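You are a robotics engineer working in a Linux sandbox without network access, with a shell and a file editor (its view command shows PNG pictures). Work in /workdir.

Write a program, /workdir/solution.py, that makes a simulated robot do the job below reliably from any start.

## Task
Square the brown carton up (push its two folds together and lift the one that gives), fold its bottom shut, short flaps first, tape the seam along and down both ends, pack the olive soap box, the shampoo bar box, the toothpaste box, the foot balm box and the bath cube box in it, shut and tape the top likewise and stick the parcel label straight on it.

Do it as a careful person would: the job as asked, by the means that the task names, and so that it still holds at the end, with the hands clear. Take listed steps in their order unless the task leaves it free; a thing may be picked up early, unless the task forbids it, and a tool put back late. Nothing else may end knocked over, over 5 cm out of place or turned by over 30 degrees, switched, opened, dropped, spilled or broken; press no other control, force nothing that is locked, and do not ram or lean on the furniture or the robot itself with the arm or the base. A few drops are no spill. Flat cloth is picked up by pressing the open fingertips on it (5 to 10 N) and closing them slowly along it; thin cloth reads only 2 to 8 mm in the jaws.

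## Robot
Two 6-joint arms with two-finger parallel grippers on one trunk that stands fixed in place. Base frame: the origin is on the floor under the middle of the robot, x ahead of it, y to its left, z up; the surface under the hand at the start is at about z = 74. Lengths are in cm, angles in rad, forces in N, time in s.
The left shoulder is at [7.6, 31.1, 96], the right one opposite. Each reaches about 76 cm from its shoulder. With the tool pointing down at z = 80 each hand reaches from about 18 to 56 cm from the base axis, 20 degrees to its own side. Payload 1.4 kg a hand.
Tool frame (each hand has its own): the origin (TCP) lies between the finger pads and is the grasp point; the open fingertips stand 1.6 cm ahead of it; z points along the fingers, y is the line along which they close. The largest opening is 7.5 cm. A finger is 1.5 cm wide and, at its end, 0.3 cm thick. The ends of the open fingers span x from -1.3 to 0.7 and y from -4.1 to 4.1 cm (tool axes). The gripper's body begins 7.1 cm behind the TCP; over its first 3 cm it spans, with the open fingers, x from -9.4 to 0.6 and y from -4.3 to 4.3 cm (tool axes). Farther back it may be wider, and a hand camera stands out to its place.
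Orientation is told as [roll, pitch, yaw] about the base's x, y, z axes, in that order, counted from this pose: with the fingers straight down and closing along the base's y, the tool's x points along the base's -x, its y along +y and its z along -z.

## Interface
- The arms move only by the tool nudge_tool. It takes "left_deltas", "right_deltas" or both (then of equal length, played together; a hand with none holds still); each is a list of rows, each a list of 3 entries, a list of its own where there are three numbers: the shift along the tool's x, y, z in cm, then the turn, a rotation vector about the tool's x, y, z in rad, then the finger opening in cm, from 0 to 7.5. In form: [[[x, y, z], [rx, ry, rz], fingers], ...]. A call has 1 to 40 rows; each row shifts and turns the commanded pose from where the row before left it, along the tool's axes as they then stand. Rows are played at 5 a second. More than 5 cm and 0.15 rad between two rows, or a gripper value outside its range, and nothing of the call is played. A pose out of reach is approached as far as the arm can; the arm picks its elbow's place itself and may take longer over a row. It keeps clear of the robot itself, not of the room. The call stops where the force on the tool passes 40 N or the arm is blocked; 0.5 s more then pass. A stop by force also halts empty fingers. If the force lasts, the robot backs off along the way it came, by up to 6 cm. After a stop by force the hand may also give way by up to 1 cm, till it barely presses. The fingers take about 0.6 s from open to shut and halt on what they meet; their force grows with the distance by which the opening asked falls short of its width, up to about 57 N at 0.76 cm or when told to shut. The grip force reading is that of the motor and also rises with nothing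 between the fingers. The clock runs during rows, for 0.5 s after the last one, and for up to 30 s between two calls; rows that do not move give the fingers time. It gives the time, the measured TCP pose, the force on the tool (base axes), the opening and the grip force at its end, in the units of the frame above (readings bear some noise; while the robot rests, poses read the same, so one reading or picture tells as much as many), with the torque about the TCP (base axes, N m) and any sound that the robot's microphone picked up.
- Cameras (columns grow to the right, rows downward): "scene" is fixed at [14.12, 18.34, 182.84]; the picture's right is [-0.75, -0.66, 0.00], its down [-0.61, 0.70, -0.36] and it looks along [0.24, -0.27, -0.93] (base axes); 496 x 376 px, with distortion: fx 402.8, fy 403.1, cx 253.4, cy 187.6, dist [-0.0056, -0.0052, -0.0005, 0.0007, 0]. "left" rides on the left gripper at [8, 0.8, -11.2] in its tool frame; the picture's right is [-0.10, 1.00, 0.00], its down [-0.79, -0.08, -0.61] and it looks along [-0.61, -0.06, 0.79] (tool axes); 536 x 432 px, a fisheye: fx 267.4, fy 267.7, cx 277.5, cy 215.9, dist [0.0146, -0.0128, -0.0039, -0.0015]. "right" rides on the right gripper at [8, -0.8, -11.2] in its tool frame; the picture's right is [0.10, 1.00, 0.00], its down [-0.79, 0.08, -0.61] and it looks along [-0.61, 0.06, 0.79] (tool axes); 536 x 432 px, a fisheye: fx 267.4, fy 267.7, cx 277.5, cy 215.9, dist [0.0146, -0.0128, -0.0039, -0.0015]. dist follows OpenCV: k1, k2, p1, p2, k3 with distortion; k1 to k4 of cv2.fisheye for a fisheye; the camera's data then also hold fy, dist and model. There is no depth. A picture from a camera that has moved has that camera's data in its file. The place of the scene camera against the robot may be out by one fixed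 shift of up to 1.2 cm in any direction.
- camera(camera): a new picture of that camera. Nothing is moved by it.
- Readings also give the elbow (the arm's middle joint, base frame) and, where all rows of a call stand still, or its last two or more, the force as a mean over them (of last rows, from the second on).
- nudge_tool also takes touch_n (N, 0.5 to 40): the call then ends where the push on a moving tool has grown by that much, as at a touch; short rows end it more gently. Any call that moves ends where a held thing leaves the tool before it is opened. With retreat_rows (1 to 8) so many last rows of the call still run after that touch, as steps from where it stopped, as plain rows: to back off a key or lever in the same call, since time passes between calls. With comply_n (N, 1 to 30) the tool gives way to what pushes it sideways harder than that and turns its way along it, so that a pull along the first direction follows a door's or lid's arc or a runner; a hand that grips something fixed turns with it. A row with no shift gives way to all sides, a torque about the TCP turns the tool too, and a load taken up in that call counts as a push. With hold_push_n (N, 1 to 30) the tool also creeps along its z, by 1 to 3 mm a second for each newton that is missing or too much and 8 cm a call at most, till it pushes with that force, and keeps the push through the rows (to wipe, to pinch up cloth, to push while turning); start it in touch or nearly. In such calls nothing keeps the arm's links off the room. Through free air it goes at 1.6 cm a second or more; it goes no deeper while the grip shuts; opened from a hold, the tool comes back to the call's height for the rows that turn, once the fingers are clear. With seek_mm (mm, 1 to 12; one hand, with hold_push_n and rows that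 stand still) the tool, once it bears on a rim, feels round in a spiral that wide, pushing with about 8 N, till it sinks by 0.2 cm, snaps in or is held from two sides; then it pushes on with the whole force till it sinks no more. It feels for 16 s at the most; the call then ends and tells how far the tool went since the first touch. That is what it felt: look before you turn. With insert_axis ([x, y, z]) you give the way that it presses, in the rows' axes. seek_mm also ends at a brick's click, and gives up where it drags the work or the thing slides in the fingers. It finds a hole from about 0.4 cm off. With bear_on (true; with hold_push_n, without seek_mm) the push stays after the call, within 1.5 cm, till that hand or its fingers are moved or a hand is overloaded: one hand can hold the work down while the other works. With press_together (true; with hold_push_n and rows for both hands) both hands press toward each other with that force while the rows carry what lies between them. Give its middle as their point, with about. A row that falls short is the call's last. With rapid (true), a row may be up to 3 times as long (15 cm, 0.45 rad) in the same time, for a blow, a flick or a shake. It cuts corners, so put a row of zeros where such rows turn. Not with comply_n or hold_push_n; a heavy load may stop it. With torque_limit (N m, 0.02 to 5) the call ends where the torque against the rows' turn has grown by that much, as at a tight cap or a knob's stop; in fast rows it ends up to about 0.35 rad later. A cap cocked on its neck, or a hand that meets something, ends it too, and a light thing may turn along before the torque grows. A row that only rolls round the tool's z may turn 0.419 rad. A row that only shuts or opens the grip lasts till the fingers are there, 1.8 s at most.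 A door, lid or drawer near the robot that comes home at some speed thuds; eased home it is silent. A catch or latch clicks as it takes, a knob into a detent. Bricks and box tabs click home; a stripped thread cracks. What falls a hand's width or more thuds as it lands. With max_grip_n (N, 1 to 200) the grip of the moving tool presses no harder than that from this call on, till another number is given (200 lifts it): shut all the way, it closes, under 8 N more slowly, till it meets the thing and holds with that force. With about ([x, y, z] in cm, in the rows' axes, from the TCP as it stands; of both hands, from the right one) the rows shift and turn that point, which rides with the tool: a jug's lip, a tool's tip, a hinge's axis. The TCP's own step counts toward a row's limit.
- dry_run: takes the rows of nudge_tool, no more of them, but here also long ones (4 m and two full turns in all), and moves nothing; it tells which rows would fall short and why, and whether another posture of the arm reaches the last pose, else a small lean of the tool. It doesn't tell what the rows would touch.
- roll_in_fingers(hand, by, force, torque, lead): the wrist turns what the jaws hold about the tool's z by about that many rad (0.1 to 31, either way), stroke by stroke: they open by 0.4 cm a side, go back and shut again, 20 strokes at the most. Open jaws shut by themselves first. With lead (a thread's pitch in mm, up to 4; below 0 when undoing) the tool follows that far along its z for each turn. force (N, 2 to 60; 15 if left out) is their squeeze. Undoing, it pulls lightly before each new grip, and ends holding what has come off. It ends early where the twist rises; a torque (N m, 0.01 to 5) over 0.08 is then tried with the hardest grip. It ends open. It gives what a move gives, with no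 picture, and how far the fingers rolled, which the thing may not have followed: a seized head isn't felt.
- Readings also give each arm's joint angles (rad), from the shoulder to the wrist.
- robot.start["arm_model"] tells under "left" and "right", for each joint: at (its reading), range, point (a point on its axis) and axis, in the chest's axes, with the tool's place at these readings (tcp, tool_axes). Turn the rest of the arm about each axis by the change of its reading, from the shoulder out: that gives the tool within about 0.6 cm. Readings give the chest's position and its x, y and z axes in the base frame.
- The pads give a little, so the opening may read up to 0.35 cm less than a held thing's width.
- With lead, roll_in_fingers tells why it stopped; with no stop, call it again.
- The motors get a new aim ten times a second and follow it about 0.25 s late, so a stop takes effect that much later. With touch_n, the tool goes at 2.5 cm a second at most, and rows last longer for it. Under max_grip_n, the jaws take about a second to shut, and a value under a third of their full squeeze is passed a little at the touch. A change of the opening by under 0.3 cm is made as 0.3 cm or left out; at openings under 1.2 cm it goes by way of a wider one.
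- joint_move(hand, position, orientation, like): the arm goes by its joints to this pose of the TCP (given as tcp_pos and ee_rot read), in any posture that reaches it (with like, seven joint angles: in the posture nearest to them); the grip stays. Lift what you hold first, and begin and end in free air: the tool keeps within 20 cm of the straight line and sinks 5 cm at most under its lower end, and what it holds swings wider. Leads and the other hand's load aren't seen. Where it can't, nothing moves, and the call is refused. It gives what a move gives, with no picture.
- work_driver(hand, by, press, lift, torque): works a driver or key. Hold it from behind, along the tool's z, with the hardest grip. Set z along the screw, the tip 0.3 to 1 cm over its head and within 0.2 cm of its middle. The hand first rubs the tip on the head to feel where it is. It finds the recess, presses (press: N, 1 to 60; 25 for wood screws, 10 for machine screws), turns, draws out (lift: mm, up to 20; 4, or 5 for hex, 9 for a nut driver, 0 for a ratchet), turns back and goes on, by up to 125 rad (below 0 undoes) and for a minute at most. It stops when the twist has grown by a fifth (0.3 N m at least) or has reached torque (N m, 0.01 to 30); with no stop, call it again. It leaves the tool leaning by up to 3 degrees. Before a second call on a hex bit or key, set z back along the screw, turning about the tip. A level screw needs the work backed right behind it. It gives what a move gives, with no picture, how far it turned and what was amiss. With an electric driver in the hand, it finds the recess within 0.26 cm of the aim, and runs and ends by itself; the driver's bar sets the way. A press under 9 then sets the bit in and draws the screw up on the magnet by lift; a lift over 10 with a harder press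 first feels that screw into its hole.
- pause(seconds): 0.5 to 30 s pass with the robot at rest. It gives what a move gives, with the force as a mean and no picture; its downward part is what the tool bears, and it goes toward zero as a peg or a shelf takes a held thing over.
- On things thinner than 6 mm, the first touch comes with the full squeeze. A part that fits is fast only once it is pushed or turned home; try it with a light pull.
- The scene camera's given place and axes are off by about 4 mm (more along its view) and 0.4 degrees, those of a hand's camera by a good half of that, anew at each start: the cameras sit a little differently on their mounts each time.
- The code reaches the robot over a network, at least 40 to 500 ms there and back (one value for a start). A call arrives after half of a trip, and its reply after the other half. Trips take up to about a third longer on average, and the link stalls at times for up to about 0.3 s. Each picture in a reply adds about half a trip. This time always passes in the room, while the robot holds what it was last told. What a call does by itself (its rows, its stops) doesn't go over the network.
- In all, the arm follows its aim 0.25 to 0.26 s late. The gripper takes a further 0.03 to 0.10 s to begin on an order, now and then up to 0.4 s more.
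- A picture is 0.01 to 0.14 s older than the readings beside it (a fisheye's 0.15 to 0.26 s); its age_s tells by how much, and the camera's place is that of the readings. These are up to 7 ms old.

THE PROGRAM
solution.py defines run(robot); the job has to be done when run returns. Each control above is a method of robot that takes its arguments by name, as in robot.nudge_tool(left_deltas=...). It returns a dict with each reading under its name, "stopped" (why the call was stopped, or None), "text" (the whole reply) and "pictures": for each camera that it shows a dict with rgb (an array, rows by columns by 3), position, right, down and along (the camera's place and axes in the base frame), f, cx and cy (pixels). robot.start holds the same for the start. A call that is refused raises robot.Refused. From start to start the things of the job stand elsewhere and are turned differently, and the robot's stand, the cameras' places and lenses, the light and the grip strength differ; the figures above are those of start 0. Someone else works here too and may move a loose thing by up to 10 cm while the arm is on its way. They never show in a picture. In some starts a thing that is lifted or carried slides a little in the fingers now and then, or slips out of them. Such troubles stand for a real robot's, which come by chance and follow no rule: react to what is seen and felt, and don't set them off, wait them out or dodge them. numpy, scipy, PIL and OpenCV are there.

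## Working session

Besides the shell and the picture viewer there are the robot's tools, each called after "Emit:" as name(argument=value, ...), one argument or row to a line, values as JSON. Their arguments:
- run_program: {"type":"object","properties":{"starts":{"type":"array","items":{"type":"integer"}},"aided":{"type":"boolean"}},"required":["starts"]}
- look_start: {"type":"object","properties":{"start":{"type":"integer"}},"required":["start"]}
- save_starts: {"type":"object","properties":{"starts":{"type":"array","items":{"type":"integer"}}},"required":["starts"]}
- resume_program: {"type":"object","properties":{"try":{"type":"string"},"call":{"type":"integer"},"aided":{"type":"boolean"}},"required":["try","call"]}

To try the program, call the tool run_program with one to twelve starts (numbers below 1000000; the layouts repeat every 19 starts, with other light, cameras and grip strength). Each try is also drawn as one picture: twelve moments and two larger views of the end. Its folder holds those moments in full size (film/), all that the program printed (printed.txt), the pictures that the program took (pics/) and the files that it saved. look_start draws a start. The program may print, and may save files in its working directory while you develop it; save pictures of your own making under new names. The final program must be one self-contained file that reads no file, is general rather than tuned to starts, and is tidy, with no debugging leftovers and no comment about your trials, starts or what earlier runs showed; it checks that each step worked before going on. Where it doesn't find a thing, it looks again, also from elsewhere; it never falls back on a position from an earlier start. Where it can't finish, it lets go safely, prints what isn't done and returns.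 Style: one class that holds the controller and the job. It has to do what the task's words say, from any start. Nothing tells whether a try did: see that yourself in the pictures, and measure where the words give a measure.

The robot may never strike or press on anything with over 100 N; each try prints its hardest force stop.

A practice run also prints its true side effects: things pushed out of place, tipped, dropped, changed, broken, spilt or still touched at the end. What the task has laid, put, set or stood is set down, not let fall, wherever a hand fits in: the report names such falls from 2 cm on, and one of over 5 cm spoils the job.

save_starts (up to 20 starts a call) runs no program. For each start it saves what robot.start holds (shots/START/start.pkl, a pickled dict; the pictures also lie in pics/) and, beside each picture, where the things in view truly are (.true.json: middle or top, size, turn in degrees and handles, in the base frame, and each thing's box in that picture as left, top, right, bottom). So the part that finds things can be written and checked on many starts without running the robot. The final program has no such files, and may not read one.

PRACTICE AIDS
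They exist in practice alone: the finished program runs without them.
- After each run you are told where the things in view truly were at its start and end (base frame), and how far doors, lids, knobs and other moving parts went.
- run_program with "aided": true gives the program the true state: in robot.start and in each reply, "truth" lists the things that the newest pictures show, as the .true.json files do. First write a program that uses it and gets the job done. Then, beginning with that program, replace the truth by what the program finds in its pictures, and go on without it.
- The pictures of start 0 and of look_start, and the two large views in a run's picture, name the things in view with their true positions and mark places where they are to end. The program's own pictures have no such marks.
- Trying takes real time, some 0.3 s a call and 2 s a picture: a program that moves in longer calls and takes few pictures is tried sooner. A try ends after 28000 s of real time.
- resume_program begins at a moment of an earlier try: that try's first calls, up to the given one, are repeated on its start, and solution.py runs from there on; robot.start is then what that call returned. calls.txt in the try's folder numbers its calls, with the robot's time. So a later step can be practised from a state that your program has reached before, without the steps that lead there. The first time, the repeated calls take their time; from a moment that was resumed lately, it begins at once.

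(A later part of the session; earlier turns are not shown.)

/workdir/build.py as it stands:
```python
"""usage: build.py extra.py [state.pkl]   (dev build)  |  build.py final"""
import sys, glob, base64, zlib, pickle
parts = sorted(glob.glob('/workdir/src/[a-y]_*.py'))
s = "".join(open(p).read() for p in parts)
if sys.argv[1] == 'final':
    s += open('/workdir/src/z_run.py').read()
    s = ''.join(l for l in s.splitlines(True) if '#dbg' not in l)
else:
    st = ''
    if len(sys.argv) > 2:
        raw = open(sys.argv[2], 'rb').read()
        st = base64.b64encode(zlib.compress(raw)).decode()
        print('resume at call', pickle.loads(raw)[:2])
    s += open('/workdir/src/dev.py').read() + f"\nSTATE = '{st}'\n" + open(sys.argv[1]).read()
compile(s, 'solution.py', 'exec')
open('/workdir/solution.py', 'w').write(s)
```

View /workdir/w/m.png

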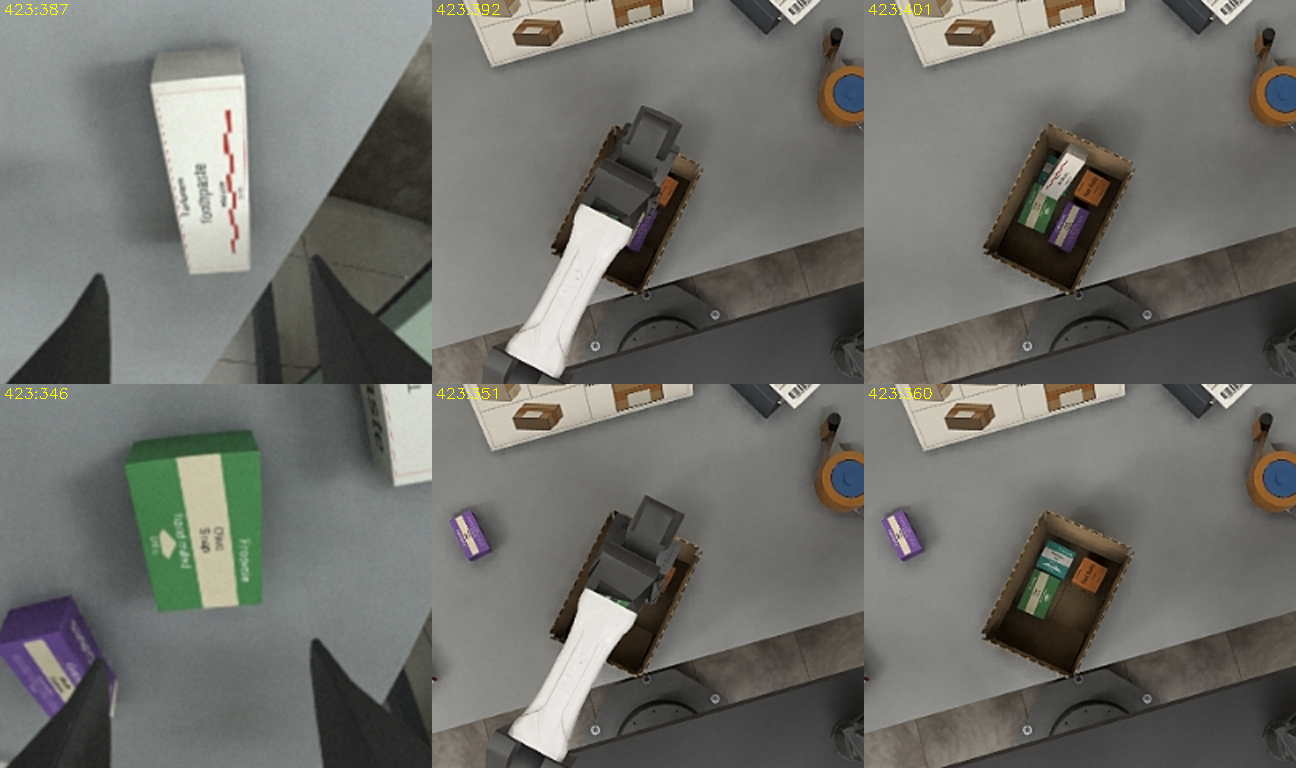

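```bash
cd /workdir && python3 build.py final && python3 w/lint.py; wc solution.py; diff -rq src /tmp/src_124
```

```text
undefined set()
unused imports set()
unused top ['run']
Trouble unused methods []
   unset attrs set() unread set()
NoWay unused methods []
   unset attrs set() unread set()
CartonPacker unused methods []
   unset attrs set() unread set()
unused in plan 1401 ['hand']
unused in stop 1525 ['hand']
unused in plan 1748 ['hand']
unused in plan 1819 ['hand']
long lines [(505, 136), (576, 131), (1336, 135), (1339, 135), (1398, 132), (2142, 133), (2182, 134), (2520, 137), (2526, 131)]
classes ['Trouble', 'NoWay', 'CartonPacker']
  2798  19298 155628 solution.py
```

Emit:
run_program(
  starts=[444,445,446,447,448,449,450,451,452,453,454,455],
)

```text
start 444: the program ran to its end; ended at 1569 s after 565 calls; force stops 0; side effects: none; picture: runs/125_start444/film.png
truly, at the start (base frame, cm): brown carton middle [34.0, -2.0, 74.2], turned -90.0 degrees; olive soap box middle [21.1, 14.8, 75.5], turned 146.0 degrees; brown carton inside top [29.5, -2.0, 82.3], turned -90.0 degrees; shampoo bar box middle [34.6, 37.7, 75.5], turned 32.0 degrees; toothpaste box middle [46.9, 18.1, 75.5], turned 171.0 degrees; foot balm box middle [52.9, 4.9, 75.8], turned 54.0 degrees; bath cube box middle [50.2, 37.0, 75.6], turned -21.0 degrees; parcel label middle [56.0, -30.0, 81.5], turned -90.0 degrees; blue tape gun middle [36.9, -43.6, 76.9], turned 10.0 degrees; brown carton left wall middle [34.0, 1.5, 74.8], turned to 2.0 degrees (shut 90.0, open 0.0); brown carton left top flap middle [42.7, 1.5, 74.8], turned to 0.0 degrees (shut 90.0, open 0.0); brown carton left bottom flap middle [25.3, 1.5, 74.8], turned to 0.0 degrees (shut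 90.0, open 0.0); brown carton right bottom flap middle [25.3, -21.5, 74.5], turned to -0.0 degrees (shut 90.0, open 0.0); brown carton right wall middle [34.0, -21.5, 74.5], turned to 2.0 degrees (shut 90.0, open 0.0); brown carton front top flap middle [43.1, -2.0, 74.2], turned to 0.0 degrees (shut 90.0, open 0.0); brown carton front bottom flap middle [24.9, -2.0, 74.2], turned to 0.0 degrees (shut 90.0, open 0.0)
truly, at the end (base frame, cm): brown carton middle [43.6, 0.2, 79.2], turned -33.0 degrees; parcel label middle [40.5, -3.9, 84.5], turned -123.0 degrees; blue tape gun middle [36.3, -43.5, 76.9], turned 9.0 degrees
truly, parts that move: brown carton left wall turns from 90 (shut) to 0 (open) degrees: 2 at the start, 2 to 134.5 on the way, 88.8 at the end; brown carton left top flap turns from 90 (shut) to 0 (open) degrees: 0 at the start, -0.2 to 160.5 on the way, 97.5 at the end; brown carton left bottom flap turns from 90 (shut) to 0 (open) degrees: 0 at the start, -0.4 to 161.3 on the way, 89.7 at the end; brown carton right bottom flap turns from 90 (shut) to 0 (open) degrees: -0 at the start, -0.2 to 162.2 on the way, 89.7 at the end; brown carton right wall turns from 90 (shut) to 0 (open) degrees: 2 at the start, 2 to 134.5 on the way, 88.8 at the end; brown carton front top flap turns from 90 (shut) to 0 (open) degrees: 0 at the start, 0 to 90.7 on the way, 90.3 at the end; brown carton front bottom flap turns from 90 (shut) to 0 (open) degrees: 0 at the start, -4 to 90.8 on the way, 90 at the end; brown carton back wall turns from 90 (shut) to 0 (open) degrees: 178 at the start, 45.5 to 178 on the way, 91.2 at the end
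Trouble: the olive soap box has slipped out of the fingers.
The carton is packed, taped and labelled.

start 445: the program ran to its end; ended at 1491 s after 571 calls; force stops 0; side effects: none; picture: runs/125_start445/film.png
truly, at the start (base frame, cm): brown carton middle [29.3, -10.4, 74.2], turned -76.0 degrees; olive soap box middle [48.3, 12.2, 75.5], turned 81.0 degrees; brown carton inside top [25.0, -11.5, 82.3], turned -76.0 degrees; shampoo bar box middle [36.2, 12.4, 75.5], turned 173.0 degrees; toothpaste box middle [26.3, 24.8, 75.5], turned 5.0 degrees; foot balm box middle [52.6, -15.8, 75.8], turned 30.0 degrees; bath cube box middle [49.3, 26.1, 75.6], turned 54.0 degrees; parcel label middle [64.8, -35.9, 81.5], turned -63.0 degrees; brown carton back wall middle [33.2, -25.9, 75.1], turned to 178.0 degrees (shut 90.0, open 0.0); brown carton back top flap middle [42.1, -23.7, 75.1], turned to 0.0 degrees (shut 90.0, open 0.0); brown carton front top flap middle [38.2, -8.2, 74.2], turned to 0.0 degrees (shut 90.0, open 0.0); brown carton left wall middle [28.5, -7.0, 74.8], turned to 2.0 degrees (shut 90.0, open 0.0); brown carton left top flap middle [37.0, -4.9, 74.8], turned to 0.0 degrees (shut 90.0, open 0.0); brown carton back bottom flap middle [24.3, -28.1, 75.1], turned to 0.0 degrees (shut 90.0, open 0.0); brown carton front bottom flap middle [20.5, -12.6, 74.2], turned to 0.0 degrees (shut 90.0, open 0.0); brown carton left bottom flap middle [20.0, -9.1, 74.8], turned to 0.0 degrees (shut 90.0, open 0.0)
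truly, at the end (base frame, cm): brown carton middle [44.8, -0.2, 79.2], turned -34.0 degrees; parcel label middle [42.0, -4.8, 84.5], turned 58.0 degrees; blue tape gun middle [35.0, -45.2, 76.9], turned -2.0 degrees
truly, parts that move: brown carton back wall turns from 90 (shut) to 0 (open) degrees: 178 at the start, 45.9 to 178 on the way, 92.3 at the end; brown carton back top flap turns from 90 (shut) to 0 (open) degrees: 0 at the start, -5.4 to 90.3 on the way, 90.2 at the end; brown carton front top flap turns from 90 (shut) to 0 (open) degrees: 0 at the start, -0.6 to 90.5 on the way, 90.3 at the end; brown carton left wall turns from 90 (shut) to 0 (open) degrees: 2 at the start, 2 to 134.1 on the way, 87.7 at the end; brown carton left top flap turns from 90 (shut) to 0 (open) degrees: 0 at the start, -0.7 to 161.4 on the way, 98.1 at the end; brown carton back bottom flap turns from 90 (shut) to 0 (open) degrees: 0 at the start, -5.7 to 90.6 on the way, 90 at the end; brown carton front bottom flap turns from 90 (shut) to 0 (open) degrees: 0 at the start, -4.6 to 90.6 on the way, 90 at the end; brown carton left bottom flap turns from 90 (shut) to 0 (open) degrees: 0 at the start, -0.5 to 160.9 on the way, 89.7 at the end
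Trouble: the foot balm box has been moved.
The carton is packed, taped and labelled.

start 446: the program ran to its end; ended at 1424 s after 532 calls; force stops 0; side effects: none; picture: runs/125_start446/film.png
truly, at the start (base frame, cm): brown carton middle [43.5, -4.0, 74.2], turned -92.0 degrees; olive soap box middle [64.8, 28.6, 75.5], turned 84.0 degrees; brown carton inside top [39.1, -3.8, 82.3], turned -92.0 degrees; shampoo bar box middle [45.2, 16.5, 75.5], turned 61.0 degrees; toothpaste box middle [48.1, 35.6, 75.5], turned -96.0 degrees; foot balm box middle [54.1, 23.3, 75.8], turned -109.0 degrees; bath cube box middle [32.2, 35.6, 75.6], turned 62.0 degrees; parcel label middle [69.4, -31.8, 81.5], turned -66.0 degrees; brown carton left bottom flap middle [34.9, -0.2, 74.8], turned to 0.0 degrees (shut 90.0, open 0.0); brown carton front bottom flap middle [34.4, -3.7, 74.2], turned to 0.0 degrees (shut 90.0, open 0.0); brown carton left wall middle [43.7, -0.5, 74.8], turned to 2.0 degrees (shut 90.0, open 0.0); brown carton back bottom flap middle [33.8, -19.6, 75.1], turned to 0.0 degrees (shut 90.0, open 0.0); brown carton back wall middle [42.9, -20.0, 75.1], turned to 178.0 degrees (shut 90.0, open 0.0); brown carton left top flap middle [52.4, -0.8, 74.8], turned to 0.0 degrees (shut 90.0, open 0.0); brown carton front top flap middle [52.6, -4.3, 74.2], turned to 0.0 degrees (shut 90.0, open 0.0); brown carton back top flap middle [52.1, -20.3, 75.1], turned to 0.0 degrees (shut 90.0, open 0.0)
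truly, at the end (base frame, cm): brown carton middle [43.7, 0.0, 79.2], turned -34.0 degrees; parcel label middle [41.7, -4.4, 84.5], turned -123.0 degrees
truly, parts that move: brown carton left bottom flap turns from 90 (shut) to 0 (open) degrees: 0 at the start, -0.3 to 161.9 on the way, 89.7 at the end; brown carton front bottom flap turns from 90 (shut) to 0 (open) degrees: 0 at the start, -4.1 to 90.7 on the way, 90 at the end; brown carton left wall turns from 90 (shut) to 0 (open) degrees: 2 at the start, 2 to 133.7 on the way, 88.8 at the end; brown carton back bottom flap turns from 90 (shut) to 0 (open) degrees: 0 at the start, -5 to 90.7 on the way, 90 at the end; brown carton back wall turns from 90 (shut) to 0 (open) degrees: 178 at the start, 46.3 to 178 on the way, 91.2 at the end; brown carton left top flap turns from 90 (shut) to 0 (open) degrees: 0 at the start, -0.7 to 159.7 on the way, 97 at the end; brown carton front top flap turns from 90 (shut) to 0 (open) degrees: 0 at the start, -0.5 to 90.6 on the way, 90.3 at the end; brown carton back top flap turns from 90 (shut) to 0 (open) degrees: 0 at the start, -6.2 to 90.3 on the way, 90.2 at the end
The carton is packed, taped and labelled.

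start 447: the program ran to its end; ended at 1822 s after 596 calls; force stops 0; side effects: none; picture: runs/125_start447/film.png
truly, at the start (base frame, cm): brown carton middle [49.0, -12.0, 74.2], turned -90.0 degrees; olive soap box middle [67.0, -5.3, 75.5], turned 80.0 degrees; brown carton inside top [44.5, -12.0, 82.3], turned -90.0 degrees; shampoo bar box middle [41.2, 14.7, 75.5], turned -173.0 degrees; toothpaste box middle [39.0, 27.4, 75.5], turned -172.0 degrees; foot balm box middle [71.0, 13.0, 75.8], turned 151.0 degrees; bath cube box middle [59.7, 20.7, 75.6], turned 161.0 degrees; parcel label middle [71.0, -40.0, 81.5], turned -90.0 degrees; brown carton front bottom flap middle [39.9, -12.0, 74.2], turned to 0.0 degrees (shut 90.0, open 0.0); brown carton left bottom flap middle [40.3, -8.5, 74.8], turned to 0.0 degrees (shut 90.0, open 0.0); brown carton back bottom flap middle [39.9, -28.0, 75.1], turned to 0.0 degrees (shut 90.0, open 0.0); brown carton left wall middle [49.0, -8.5, 74.8], turned to 2.0 degrees (shut 90.0, open 0.0); brown carton back wall middle [49.0, -28.0, 75.1], turned to 178.0 degrees (shut 90.0, open 0.0); brown carton left top flap middle [57.7, -8.5, 74.8], turned to 0.0 degrees (shut 90.0, open 0.0); brown carton front top flap middle [58.1, -12.0, 74.2], turned to 0.0 degrees (shut 90.0, open 0.0); brown carton back top flap middle [58.1, -28.0, 75.1], turned to 0.0 degrees (shut 90.0, open 0.0)
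truly, at the end (base frame, cm): brown carton middle [44.0, -0.1, 79.2], turned -33.0 degrees; parcel label middle [42.2, -4.0, 84.5], turned -123.0 degrees
truly, parts that move: brown carton front bottom flap turns from 90 (shut) to 0 (open) degrees: 0 at the start, -4.4 to 90.6 on the way, 90 at the end; brown carton left bottom flap turns from 90 (shut) to 0 (open) degrees: 0 at the start, 0 to 158.7 on the way, 89.7 at the end; brown carton back bottom flap turns from 90 (shut) to 0 (open) degrees: 0 at the start, -5.9 to 90.6 on the way, 90 at the end; brown carton left wall turns from 90 (shut) to 0 (open) degrees: 2 at the start, 2 to 131.7 on the way, 88.4 at the end; brown carton back wall turns from 90 (shut) to 0 (open) degrees: 178 at the start, 48.3 to 178 on the way, 91.6 at the end; brown carton left top flap turns from 90 (shut) to 0 (open) degrees: 0 at the start, -1.5 to 162.1 on the way, 98.6 at the end; brown carton front top flap turns from 90 (shut) to 0 (open) degrees: 0 at the start, -0.5 to 90.6 on the way, 90.3 at the end; brown carton back top flap turns from 90 (shut) to 0 (open) degrees: 0 at the start, -4.8 to 90.3 on the way, 90.2 at the end
Trouble: the bath cube box has slipped out of the fingers.
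Trouble: the bath cube box is not in the fingers.
The carton is packed, taped and labelled.

start 448: the program ran to its end; ended at 1465 s after 504 calls; force stops 0; side effects: none; picture: runs/125_start448/film.png
truly, at the start (base frame, cm): olive soap box middle [27.0, 38.0, 75.5], turned -171.0 degrees; brown carton inside top [38.0, 2.5, 82.3], turned -108.0 degrees; shampoo bar box middle [37.7, 25.4, 75.5], turned 52.0 degrees; toothpaste box middle [54.0, 18.7, 75.5], turned -9.0 degrees; foot balm box middle [49.4, 43.7, 75.8], turned 39.0 degrees; bath cube box middle [57.4, 31.6, 75.6], turned 100.0 degrees; parcel label middle [66.1, -27.1, 81.5], turned -95.0 degrees; blue tape gun middle [43.3, -39.1, 76.9], turned 17.0 degrees; brown carton right wall middle [36.2, -17.4, 74.5], turned to 2.0 degrees (shut 90.0, open 0.0); brown carton left bottom flap middle [35.0, 7.2, 74.8], turned to 0.0 degrees (shut 90.0, open 0.0); brown carton right bottom flap middle [27.9, -14.7, 74.5], turned to -0.0 degrees (shut 90.0, open 0.0); brown carton back wall middle [37.3, -14.1, 75.1], turned to 178.0 degrees (shut 90.0, open 0.0); brown carton front bottom flap middle [33.5, 4.0, 74.2], turned to 0.0 degrees (shut 90.0, open 0.0); brown carton back top flap middle [46.0, -16.9, 75.1], turned to 0.0 degrees (shut 90.0, open 0.0); brown carton back bottom flap middle [28.6, -11.2, 75.1], turned to 0.0 degrees (shut 90.0, open 0.0); brown carton left wall middle [43.3, 4.5, 74.8], turned to 2.0 degrees (shut 90.0, open 0.0)
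truly, at the end (base frame, cm): brown carton middle [44.3, 0.3, 79.2], turned -34.0 degrees; parcel label middle [41.9, -4.2, 84.5], turned -124.0 degrees
truly, parts that move: brown carton right wall turns from 90 (shut) to 0 (open) degrees: 2 at the start, 2 to 132.8 on the way, 89.6 at the end; brown carton left bottom flap turns from 90 (shut) to 0 (open) degrees: 0 at the start, 0 to 162.4 on the way, 89.7 at the end; brown carton right bottom flap turns from 90 (shut) to 0 (open) degrees: -0 at the start, -0 to 161.1 on the way, 89.7 at the end; brown carton back wall turns from 90 (shut) to 0 (open) degrees: 178 at the start, 47.2 to 178 on the way, 90.4 at the end; brown carton front bottom flap turns from 90 (shut) to 0 (open) degrees: 0 at the start, -4.4 to 90.8 on the way, 90 at the end; brown carton back top flap turns from 90 (shut) to 0 (open) degrees: 0 at the start, -6 to 90.3 on the way, 90.2 at the end; brown carton back bottom flap turns from 90 (shut) to 0 (open) degrees: 0 at the start, -6.1 to 90.8 on the way, 90 at the end; brown carton left wall turns from 90 (shut) to 0 (open) degrees: 2 at the start, 2 to 132.8 on the way, 89.6 at the end
The carton is packed, taped and labelled.

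start 449: the program ran to its end; ended at 1516 s after 534 calls; force stops 0; side effects: none; picture: runs/125_start449/film.png
truly, at the start (base frame, cm): brown carton middle [33.3, -0.6, 74.2], turned -58.0 degrees; olive soap box middle [27.9, 21.5, 75.5], turned 109.0 degrees; brown carton inside top [29.5, -3.0, 82.3], turned -58.0 degrees; shampoo bar box middle [32.4, 40.9, 75.5], turned -169.0 degrees; toothpaste box middle [37.7, 27.0, 75.5], turned 115.0 degrees; foot balm box middle [58.9, 0.1, 75.8], turned 45.0 degrees; bath cube box middle [54.2, 15.2, 75.6], turned 93.0 degrees; parcel label middle [59.0, -32.8, 81.5], turned -87.0 degrees; brown carton left top flap middle [38.9, 6.9, 74.8], turned to 0.0 degrees (shut 90.0, open 0.0); blue tape gun middle [35.6, -43.2, 76.9], turned 14.0 degrees; brown carton left wall middle [31.4, 2.4, 74.8], turned to 2.0 degrees (shut 90.0, open 0.0); brown carton front top flap middle [41.1, 4.1, 74.2], turned to 0.0 degrees (shut 90.0, open 0.0); brown carton left bottom flap middle [24.0, -2.2, 74.8], turned to 0.0 degrees (shut 90.0, open 0.0); brown carton front bottom flap middle [25.5, -5.4, 74.2], turned to 0.0 degrees (shut 90.0, open 0.0); brown carton right bottom flap middle [36.0, -21.8, 74.5], turned to -0.0 degrees (shut 90.0, open 0.0); brown carton back bottom flap middle [33.9, -19.0, 75.1], turned to 0.0 degrees (shut 90.0, open 0.0)
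truly, at the end (base frame, cm): brown carton middle [44.2, -0.2, 79.2], turned -34.0 degrees; parcel label middle [42.2, -4.1, 84.5], turned -125.0 degrees; blue tape gun middle [35.0, -43.2, 76.9], turned 14.0 degrees
truly, parts that move: brown carton left top flap turns from 90 (shut) to 0 (open) degrees: 0 at the start, 0 to 161.9 on the way, 98.4 at the end; brown carton left wall turns from 90 (shut) to 0 (open) degrees: 2 at the start, 2 to 133.9 on the way, 89.9 at the end; brown carton front top flap turns from 90 (shut) to 0 (open) degrees: 0 at the start, -0.4 to 90.8 on the way, 90.3 at the end; brown carton left bottom flap turns from 90 (shut) to 0 (open) degrees: 0 at the start, 0 to 161 on the way, 89.7 at the end; brown carton front bottom flap turns from 90 (shut) to 0 (open) degrees: 0 at the start, -4.2 to 90.8 on the way, 90 at the end; brown carton right bottom flap turns from 90 (shut) to 0 (open) degrees: -0 at the start, -0 to 159.9 on the way, 89.7 at the end; brown carton back bottom flap turns from 90 (shut) to 0 (open) degrees: 0 at the start, -6.4 to 90.8 on the way, 90 at the end; brown carton back wall turns from 90 (shut) to 0 (open) degrees: 178 at the start, 46.1 to 178 on the way, 90.1 at the end
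The carton is packed, taped and labelled.

start 450: the program ran to its end; ended at 1455 s after 548 calls; force stops 0; side effects: none; picture: runs/125_start450/film.png
truly, at the start (base frame, cm): brown carton middle [44.2, -6.5, 74.2], turned -82.0 degrees; olive soap box middle [48.7, 33.0, 75.5], turned -101.0 degrees; brown carton inside top [39.8, -7.1, 82.3], turned -82.0 degrees; shampoo bar box middle [38.2, 35.6, 75.5], turned -175.0 degrees; toothpaste box middle [44.3, 16.3, 75.5], turned 161.0 degrees; foot balm box middle [66.6, -17.0, 75.8], turned 125.0 degrees; bath cube box middle [66.2, 1.9, 75.6], turned -72.0 degrees; parcel label middle [68.5, -32.9, 81.5], turned -111.0 degrees; brown carton front bottom flap middle [35.2, -7.8, 74.2], turned to 0.0 degrees (shut 90.0, open 0.0); brown carton left bottom flap middle [35.1, -4.3, 74.8], turned to 0.0 degrees (shut 90.0, open 0.0); brown carton back bottom flap middle [37.6, -23.6, 75.1], turned to 0.0 degrees (shut 90.0, open 0.0); brown carton left wall middle [43.7, -3.0, 74.8], turned to 2.0 degrees (shut 90.0, open 0.0); brown carton back wall middle [46.6, -22.3, 75.1], turned to 178.0 degrees (shut 90.0, open 0.0); brown carton left top flap middle [52.4, -1.7, 74.8], turned to 0.0 degrees (shut 90.0, open 0.0); brown carton front top flap middle [53.3, -5.1, 74.2], turned to 0.0 degrees (shut 90.0, open 0.0); brown carton back top flap middle [55.6, -20.9, 75.1], turned to 0.0 degrees (shut 90.0, open 0.0)
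truly, at the end (base frame, cm): brown carton middle [44.3, -0.1, 79.2], turned -35.0 degrees; parcel label middle [42.2, -4.5, 84.5], turned -124.0 degrees
truly, parts that move: brown carton front bottom flap turns from 90 (shut) to 0 (open) degrees: 0 at the start, -5 to 90.7 on the way, 90 at the end; brown carton left bottom flap turns from 90 (shut) to 0 (open) degrees: 0 at the start, -0.9 to 162 on the way, 89.7 at the end; brown carton back bottom flap turns from 90 (shut) to 0 (open) degrees: 0 at the start, -6.5 to 90.7 on the way, 90 at the end; brown carton left wall turns from 90 (shut) to 0 (open) degrees: 2 at the start, 2 to 134.5 on the way, 88.5 at the end; brown carton back wall turns from 90 (shut) to 0 (open) degrees: 178 at the start, 45.5 to 178 on the way, 91.5 at the end; brown carton left top flap turns from 90 (shut) to 0 (open) degrees: 0 at the start, -0.6 to 161.8 on the way, 98.3 at the end; brown carton front top flap turns from 90 (shut) to 0 (open) degrees: 0 at the start, -0.5 to 90.6 on the way, 90.3 at the end; brown carton back top flap turns from 90 (shut) to 0 (open) degrees: 0 at the start, -7.8 to 90.4 on the way, 90.2 at the end
The carton is packed, taped and labelled.

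start 451: the program ran to its end; ended at 1880 s after 695 calls; force stops 0; side effects: none; picture: runs/125_start451/film.png
truly, at the start (base frame, cm): brown carton middle [28.6, -7.9, 74.2], turned -62.0 degrees; olive soap box middle [51.8, 2.5, 75.5], turned 100.0 degrees; brown carton inside top [24.6, -10.0, 82.3], turned -62.0 degrees; shampoo bar box middle [23.8, 9.3, 75.5], turned 96.0 degrees; toothpaste box middle [31.4, 21.0, 75.5], turned 179.0 degrees; foot balm box middle [55.9, -17.0, 75.8], turned 84.0 degrees; bath cube box middle [48.5, 13.4, 75.6], turned -47.0 degrees; parcel label middle [62.7, -35.2, 81.5], turned -93.0 degrees; brown carton back wall middle [36.0, -22.1, 75.1], turned to 178.0 degrees (shut 90.0, open 0.0); brown carton back bottom flap middle [27.9, -26.3, 75.1], turned to 0.0 degrees (shut 90.0, open 0.0); brown carton back top flap middle [44.1, -17.8, 75.1], turned to 0.0 degrees (shut 90.0, open 0.0); brown carton left top flap middle [34.7, -0.8, 74.8], turned to 0.0 degrees (shut 90.0, open 0.0); brown carton front top flap middle [36.7, -3.7, 74.2], turned to 0.0 degrees (shut 90.0, open 0.0); brown carton left wall middle [26.9, -4.8, 74.8], turned to 2.0 degrees (shut 90.0, open 0.0); brown carton front bottom flap middle [20.5, -12.2, 74.2], turned to 0.0 degrees (shut 90.0, open 0.0); brown carton left bottom flap middle [19.2, -8.9, 74.8], turned to 0.0 degrees (shut 90.0, open 0.0)
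truly, at the end (base frame, cm): brown carton middle [44.0, -0.3, 79.2], turned -34.0 degrees; parcel label middle [42.3, -5.0, 84.5], turned -124.0 degrees; blue tape gun middle [41.1, -47.4, 76.9], turned -2.0 degrees
truly, parts that move: brown carton back wall turns from 90 (shut) to 0 (open) degrees: 178 at the start, 47.3 to 178 on the way, 92 at the end; brown carton back bottom flap turns from 90 (shut) to 0 (open) degrees: 0 at the start, -4.9 to 90.7 on the way, 90 at the end; brown carton back top flap turns from 90 (shut) to 0 (open) degrees: 0 at the start, -7.1 to 90.3 on the way, 90.2 at the end; brown carton left top flap turns from 90 (shut) to 0 (open) degrees: 0 at the start, -1.5 to 159 on the way, 96.6 at the end; brown carton front top flap turns from 90 (shut) to 0 (open) degrees: 0 at the start, -0.4 to 90.5 on the way, 90.3 at the end; brown carton left wall turns from 90 (shut) to 0 (open) degrees: 2 at the start, 2 to 132.7 on the way, 88 at the end; brown carton front bottom flap turns from 90 (shut) to 0 (open) degrees: 0 at the start, -8.7 to 90.8 on the way, 90 at the end; brown carton left bottom flap turns from 90 (shut) to 0 (open) degrees: 0 at the start, -0.1 to 160.2 on the way, 89.7 at the end
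Trouble: the bath cube box is not in the fingers.
Trouble: the foot balm box has slipped out of the fingers.
Trouble: the tape does not lie along the seam and down both ends.
Trouble: the toothpaste box has slipped out of the fingers.
The carton is packed, taped and labelled.

start 452: the program ran to its end; ended at 1887 s after 652 calls; force stops 1, the hardest at 40 N; side effects: none; picture: runs/125_start452/film.png
truly, at the start (base frame, cm): brown carton middle [24.6, -18.1, 74.2], turned -129.0 degrees; olive soap box middle [62.6, -17.4, 75.5], turned -175.0 degrees; brown carton inside top [21.1, -15.3, 82.3], turned -129.0 degrees; shampoo bar box middle [39.0, 9.3, 75.5], turned 115.0 degrees; toothpaste box middle [49.9, 3.3, 75.5], turned -65.0 degrees; foot balm box middle [69.1, -4.3, 75.8], turned -19.0 degrees; bath cube box middle [42.8, -8.5, 75.6], turned 92.0 degrees; parcel label middle [28.3, -47.1, 81.5], turned -149.0 degrees; brown carton front top flap middle [31.7, -23.8, 74.2], turned to 0.0 degrees (shut 90.0, open 0.0); brown carton left top flap middle [33.6, -20.8, 74.8], turned to 0.0 degrees (shut 90.0, open 0.0); brown carton back top flap middle [21.7, -36.2, 75.1], turned to 0.0 degrees (shut 90.0, open 0.0); brown carton left wall middle [26.8, -15.3, 74.8], turned to 2.0 degrees (shut 90.0, open 0.0); brown carton back wall middle [14.6, -30.5, 75.1], turned to 178.0 degrees (shut 90.0, open 0.0); label feeder middle [29.7, -49.4, 77.7], turned -149.0 degrees; brown carton front bottom flap middle [17.5, -12.3, 74.2], turned to 0.0 degrees (shut 90.0, open 0.0); brown carton left bottom flap middle [20.0, -9.9, 74.8], turned to 0.0 degrees (shut 90.0, open 0.0)
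truly, at the end (base frame, cm): brown carton middle [40.4, 0.8, 79.2], turned -9.0 degrees; parcel label middle [39.3, -10.2, 84.5], turned -96.0 degrees; blue tape gun middle [5.1, -55.8, 76.9], turned -59.0 degrees; label feeder middle [29.7, -49.4, 77.7], turned -149.0 degrees
truly, parts that move: brown carton front top flap turns from 90 (shut) to 0 (open) degrees: 0 at the start, -2 to 90.5 on the way, 90.3 at the end; brown carton left top flap turns from 90 (shut) to 0 (open) degrees: 0 at the start, -0.7 to 162 on the way, 98.5 at the end; brown carton back top flap turns from 90 (shut) to 0 (open) degrees: 0 at the start, -8.2 to 90.3 on the way, 90.2 at the end; brown carton left wall turns from 90 (shut) to 0 (open) degrees: 2 at the start, 2 to 132 on the way, 87.6 at the end; brown carton back wall turns from 90 (shut) to 0 (open) degrees: 178 at the start, 48 to 178 on the way, 92.4 at the end; brown carton front bottom flap turns from 90 (shut) to 0 (open) degrees: 0 at the start, -4.5 to 90.5 on the way, 90 at the end; brown carton left bottom flap turns from 90 (shut) to 0 (open) degrees: 0 at the start, 0 to 162.1 on the way, 89.7 at the end; brown carton back bottom flap turns from 90 (shut) to 0 (open) degrees: 0 at the start, -6.1 to 90.5 on the way, 90 at the end
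Trouble: the toothpaste box has slipped out of the fingers.
Trouble: the olive soap box has slipped out of the fingers.
The carton is packed, taped and labelled.

start 453: the program ran to its end; ended at 1900 s after 662 calls; force stops 0; side effects: none; picture: runs/125_start453/film.png
truly, at the start (base frame, cm): brown carton middle [48.9, 7.1, 74.2], turned -80.0 degrees; olive soap box middle [66.8, 31.8, 75.5], turned 117.0 degrees; brown carton inside top [44.5, 6.3, 82.3], turned -80.0 degrees; shampoo bar box middle [42.0, 42.5, 75.5], turned -154.0 degrees; toothpaste box middle [71.0, 17.4, 75.5], turned 75.0 degrees; foot balm box middle [37.4, 22.2, 75.8], turned -80.0 degrees; bath cube box middle [47.0, 28.3, 75.6], turned -98.0 degrees; parcel label middle [74.5, -27.7, 81.5], turned -102.0 degrees; brown carton front bottom flap middle [39.9, 5.4, 74.2], turned to 0.0 degrees (shut 90.0, open 0.0); brown carton left bottom flap middle [39.6, 8.9, 74.8], turned to 0.0 degrees (shut 90.0, open 0.0); brown carton back bottom flap middle [42.8, -10.3, 75.1], turned to 0.0 degrees (shut 90.0, open 0.0); brown carton left wall middle [48.2, 10.5, 74.8], turned to 2.0 degrees (shut 90.0, open 0.0); brown carton back wall middle [51.8, -8.6, 75.1], turned to 178.0 degrees (shut 90.0, open 0.0); brown carton left top flap middle [56.8, 12.1, 74.8], turned to 0.0 degrees (shut 90.0, open 0.0); brown carton front top flap middle [57.9, 8.7, 74.2], turned to 0.0 degrees (shut 90.0, open 0.0); brown carton back top flap middle [60.8, -7.0, 75.1], turned to 0.0 degrees (shut 90.0, open 0.0)
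truly, at the end (base frame, cm): brown carton middle [33.7, -15.1, 87.1], turned -35.0 degrees; olive soap box middle [52.7, 49.5, 75.5], turned -158.0 degrees; brown carton inside top [38.4, -8.4, 91.6], turned -35.0 degrees; shampoo bar box middle [42.0, 42.5, 75.5], turned -154.0 degrees; toothpaste box middle [60.4, 39.6, 75.5], turned 10.0 degrees; foot balm box middle [37.4, 22.2, 75.8], turned -80.0 degrees; bath cube box middle [47.0, 28.3, 75.6], turned -98.0 degrees; parcel label middle [74.5, -27.7, 81.5], turned -102.0 degrees; blue tape gun middle [52.7, -47.8, 76.9], turned 5.0 degrees; brown carton right wall middle [48.1, -15.1, 87.1], turned to 88.5 degrees (shut 90.0, open 0.0); brown carton right bottom flap middle [44.9, -12.7, 91.4], turned to 96.5 degrees (shut 90.0, open 0.0); brown carton right top flap middle [48.1, -15.1, 78.4], turned to 0.0 degrees (shut 90.0, open 0.0); brown carton front bottom flap middle [36.0, -11.7, 92.2], turned to 90.5 degrees (shut 90.0, open 0.0); brown carton front top flap middle [33.8, -15.0, 78.0], turned to 2.0 degrees (shut 90.0, open 0.0); brown carton back bottom flap middle [41.0, -5.2, 92.2], turned to 90.5 degrees (shut 90.0, open 0.0); label feeder middle [77.0, -28.2, 77.7], turned -102.0 degrees
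truly, parts that move: brown carton front bottom flap turns from 90 (shut) to 0 (open) degrees: 0 at the start, -8.3 to 90.7 on the way, 90.5 at the end; brown carton left bottom flap turns from 90 (shut) to 0 (open) degrees: 0 at the start, -0.1 to 161 on the way, 97.8 at the end; brown carton back bottom flap turns from 90 (shut) to 0 (open) degrees: 0 at the start, -6.5 to 90.6 on the way, 90.5 at the end; brown carton left wall turns from 90 (shut) to 0 (open) degrees: 2 at the start, 2 to 133.9 on the way, 88.5 at the end; brown carton back wall turns from 90 (shut) to 0 (open) degrees: 178 at the start, 46.1 to 178 on the way, 91.5 at the end; brown carton left top flap turns from 90 (shut) to 0 (open) degrees: 0 at the start, -0.5 to 1.3 on the way, 1.3 at the end; brown carton front top flap turns from 90 (shut) to 0 (open) degrees: 0 at the start, -0.1 to 2 on the way, 2 at the end; brown carton back top flap turns from 90 (shut) to 0 (open) degrees: 0 at the start, -3.3 to 0.6 on the way, -0.1 at the end
Trouble: the gun has slipped out of the fingers.
Trouble: the tape does not lie along the seam and down both ends.
Trouble: the tape does not lie along the seam and down both ends.
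Trouble: the tape does not lie along the seam and down both ends.
Trouble: the tape does not lie along the seam and down both ends.
Trouble: the tape does not lie along the seam and down both ends.
Not done: tape the bottom; turn the carton over; pack box 1 of 5; pack box 2 of 5; pack box 3 of 5; pack box 4 of 5; pack box 5 of 5; fold the top shut; tape the top; put the tape gun back; stick the label on.

start 454: the program ran to its end; ended at 1607 s after 579 calls; force stops 0; side effects: none; picture: runs/125_start454/film.png
truly, at the start (base frame, cm): brown carton middle [44.0, -7.0, 74.2], turned -90.0 degrees; olive soap box middle [37.2, 25.6, 75.5], turned -82.0 degrees; brown carton inside top [39.5, -7.0, 82.3], turned -90.0 degrees; shampoo bar box middle [47.0, 14.9, 75.5], turned 52.0 degrees; toothpaste box middle [51.0, 26.6, 75.5], turned 82.0 degrees; foot balm box middle [61.7, 2.4, 75.8], turned -160.0 degrees; bath cube box middle [64.6, 19.1, 75.6], turned -110.0 degrees; parcel label middle [66.0, -35.0, 81.5], turned -90.0 degrees; blue tape gun middle [46.9, -48.6, 76.9], turned 10.0 degrees; brown carton back bottom flap middle [34.9, -23.0, 75.1], turned to 0.0 degrees (shut 90.0, open 0.0); brown carton back wall middle [44.0, -23.0, 75.1], turned to 178.0 degrees (shut 90.0, open 0.0); brown carton back top flap middle [53.1, -23.0, 75.1], turned to 0.0 degrees (shut 90.0, open 0.0)
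truly, at the end (base frame, cm): brown carton middle [43.7, 0.2, 79.2], turned -33.0 degrees; parcel label middle [41.0, -3.9, 84.5], turned -123.0 degrees
truly, parts that move: brown carton back bottom flap turns from 90 (shut) to 0 (open) degrees: 0 at the start, -6 to 90.8 on the way, 90 at the end; brown carton back wall turns from 90 (shut) to 0 (open) degrees: 178 at the start, 46.2 to 178 on the way, 90.6 at the end; brown carton back top flap turns from 90 (shut) to 0 (open) degrees: 0 at the start, -7.4 to 90.3 on the way, 90.2 at the end; brown carton left bottom flap turns from 90 (shut) to 0 (open) degrees: 0 at the start, -0.3 to 162 on the way, 89.7 at the end; brown carton left wall turns from 90 (shut) to 0 (open) degrees: 2 at the start, 2 to 133.8 on the way, 89.4 at the end; brown carton front bottom flap turns from 90 (shut) to 0 (open) degrees: 0 at the start, -4.1 to 90.8 on the way, 90 at the end; brown carton left top flap turns from 90 (shut) to 0 (open) degrees: 0 at the start, -1.1 to 162.5 on the way, 98.8 at the end; brown carton front top flap turns from 90 (shut) to 0 (open) degrees: 0 at the start, -0.1 to 90.9 on the way, 90.3 at the end
Trouble: the shampoo bar box has slipped out of the fingers.
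The carton is packed, taped and labelled.

start 455: the program ran to its end; ended at 1415 s after 539 calls; force stops 0; side effects: none; picture: runs/125_start455/film.png
truly, at the start (base frame, cm): brown carton middle [29.0, -17.0, 74.2], turned -90.0 degrees; olive soap box middle [19.8, 8.0, 75.5], turned 22.0 degrees; brown carton inside top [24.5, -17.0, 82.3], turned -90.0 degrees; shampoo bar box middle [48.9, 11.4, 75.5], turned -55.0 degrees; toothpaste box middle [22.4, 17.0, 75.5], turned 14.0 degrees; foot balm box middle [52.3, -9.2, 75.8], turned -37.0 degrees; bath cube box middle [38.0, 0.4, 75.6], turned 54.0 degrees; parcel label middle [51.0, -45.0, 81.5], turned -90.0 degrees; brown carton back wall middle [29.0, -33.0, 75.1], turned to 178.0 degrees (shut 90.0, open 0.0); brown carton left wall middle [29.0, -13.5, 74.8], turned to 2.0 degrees (shut 90.0, open 0.0); brown carton front top flap middle [38.1, -17.0, 74.2], turned to 0.0 degrees (shut 90.0, open 0.0); brown carton back top flap middle [38.1, -33.0, 75.1], turned to 0.0 degrees (shut 90.0, open 0.0); brown carton left top flap middle [37.7, -13.5, 74.8], turned to 0.0 degrees (shut 90.0, open 0.0); brown carton front bottom flap middle [19.9, -17.0, 74.2], turned to 0.0 degrees (shut 90.0, open 0.0); brown carton left bottom flap middle [20.3, -13.5, 74.8], turned to 0.0 degrees (shut 90.0, open 0.0); brown carton back bottom flap middle [19.9, -33.0, 75.1], turned to 0.0 degrees (shut 90.0, open 0.0)
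truly, at the end (base frame, cm): brown carton middle [43.2, 0.8, 79.2], turned -32.0 degrees; parcel label middle [40.2, -3.5, 84.5], turned -123.0 degrees; blue tape gun middle [31.6, -59.3, 76.9], turned 10.0 degrees
truly, parts that move: brown carton back wall turns from 90 (shut) to 0 (open) degrees: 178 at the start, 45.3 to 178 on the way, 89.6 at the end; brown carton left wall turns from 90 (shut) to 0 (open) degrees: 2 at the start, 2 to 134.7 on the way, 90.4 at the end; brown carton front top flap turns from 90 (shut) to 0 (open) degrees: 0 at the start, -0.4 to 90.8 on the way, 90.3 at the end; brown carton back top flap turns from 90 (shut) to 0 (open) degrees: 0 at the start, -5.5 to 90.3 on the way, 90.2 at the end; brown carton left top flap turns from 90 (shut) to 0 (open) degrees: 0 at the start, -0.6 to 159.2 on the way, 96.7 at the end; brown carton front bottom flap turns from 90 (shut) to 0 (open) degrees: 0 at the start, -8.4 to 90.6 on the way, 90 at the end; brown carton left bottom flap turns from 90 (shut) to 0 (open) degrees: 0 at the start, -0.7 to 161 on the way, 89.7 at the end; brown carton back bottom flap turns from 90 (shut) to 0 (open) degrees: 0 at the start, -5.1 to 90.8 on the way, 90 at the end
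The carton is packed, taped and labelled.
```

```bash
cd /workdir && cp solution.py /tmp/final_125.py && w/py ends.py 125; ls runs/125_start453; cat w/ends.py
```

```text
calls.txt
film
film.png
pics
printed.txt
solution.py
"""ends.py run : the last scene picture's carton, enlarged, for each try of a run"""
from vis import *
import glob, json
ims=[]
for d in sorted(glob.glob(f'/workdir/runs/{sys.argv[1]}_start*')):
    f=sorted(glob.glob(d+'/pics/*_scene.png'))[-1]; j=json.load(open(f[:-3]+'json')); im=cv2.imread(f)
    o=np.array([40.,-6,82])-j['position']; z=o@j['along']; u,v=j['cx']+j['f']*(o@j['right'])/z, j['cy']+j['f']*(o@j['down'])/z
    r=j['f']*19/z; M=np.array([[165/r,0,165-u*165/r],[0,165/r,165-v*165/r]])
    im=cv2.warpAffine(im,M,(330,330),flags=cv2.INTER_CUBIC); cv2.putText(im,d[-3:],(3,14),0,0.5,(0,255,255),1); ims.append(im)
sheet(ims,4)
```

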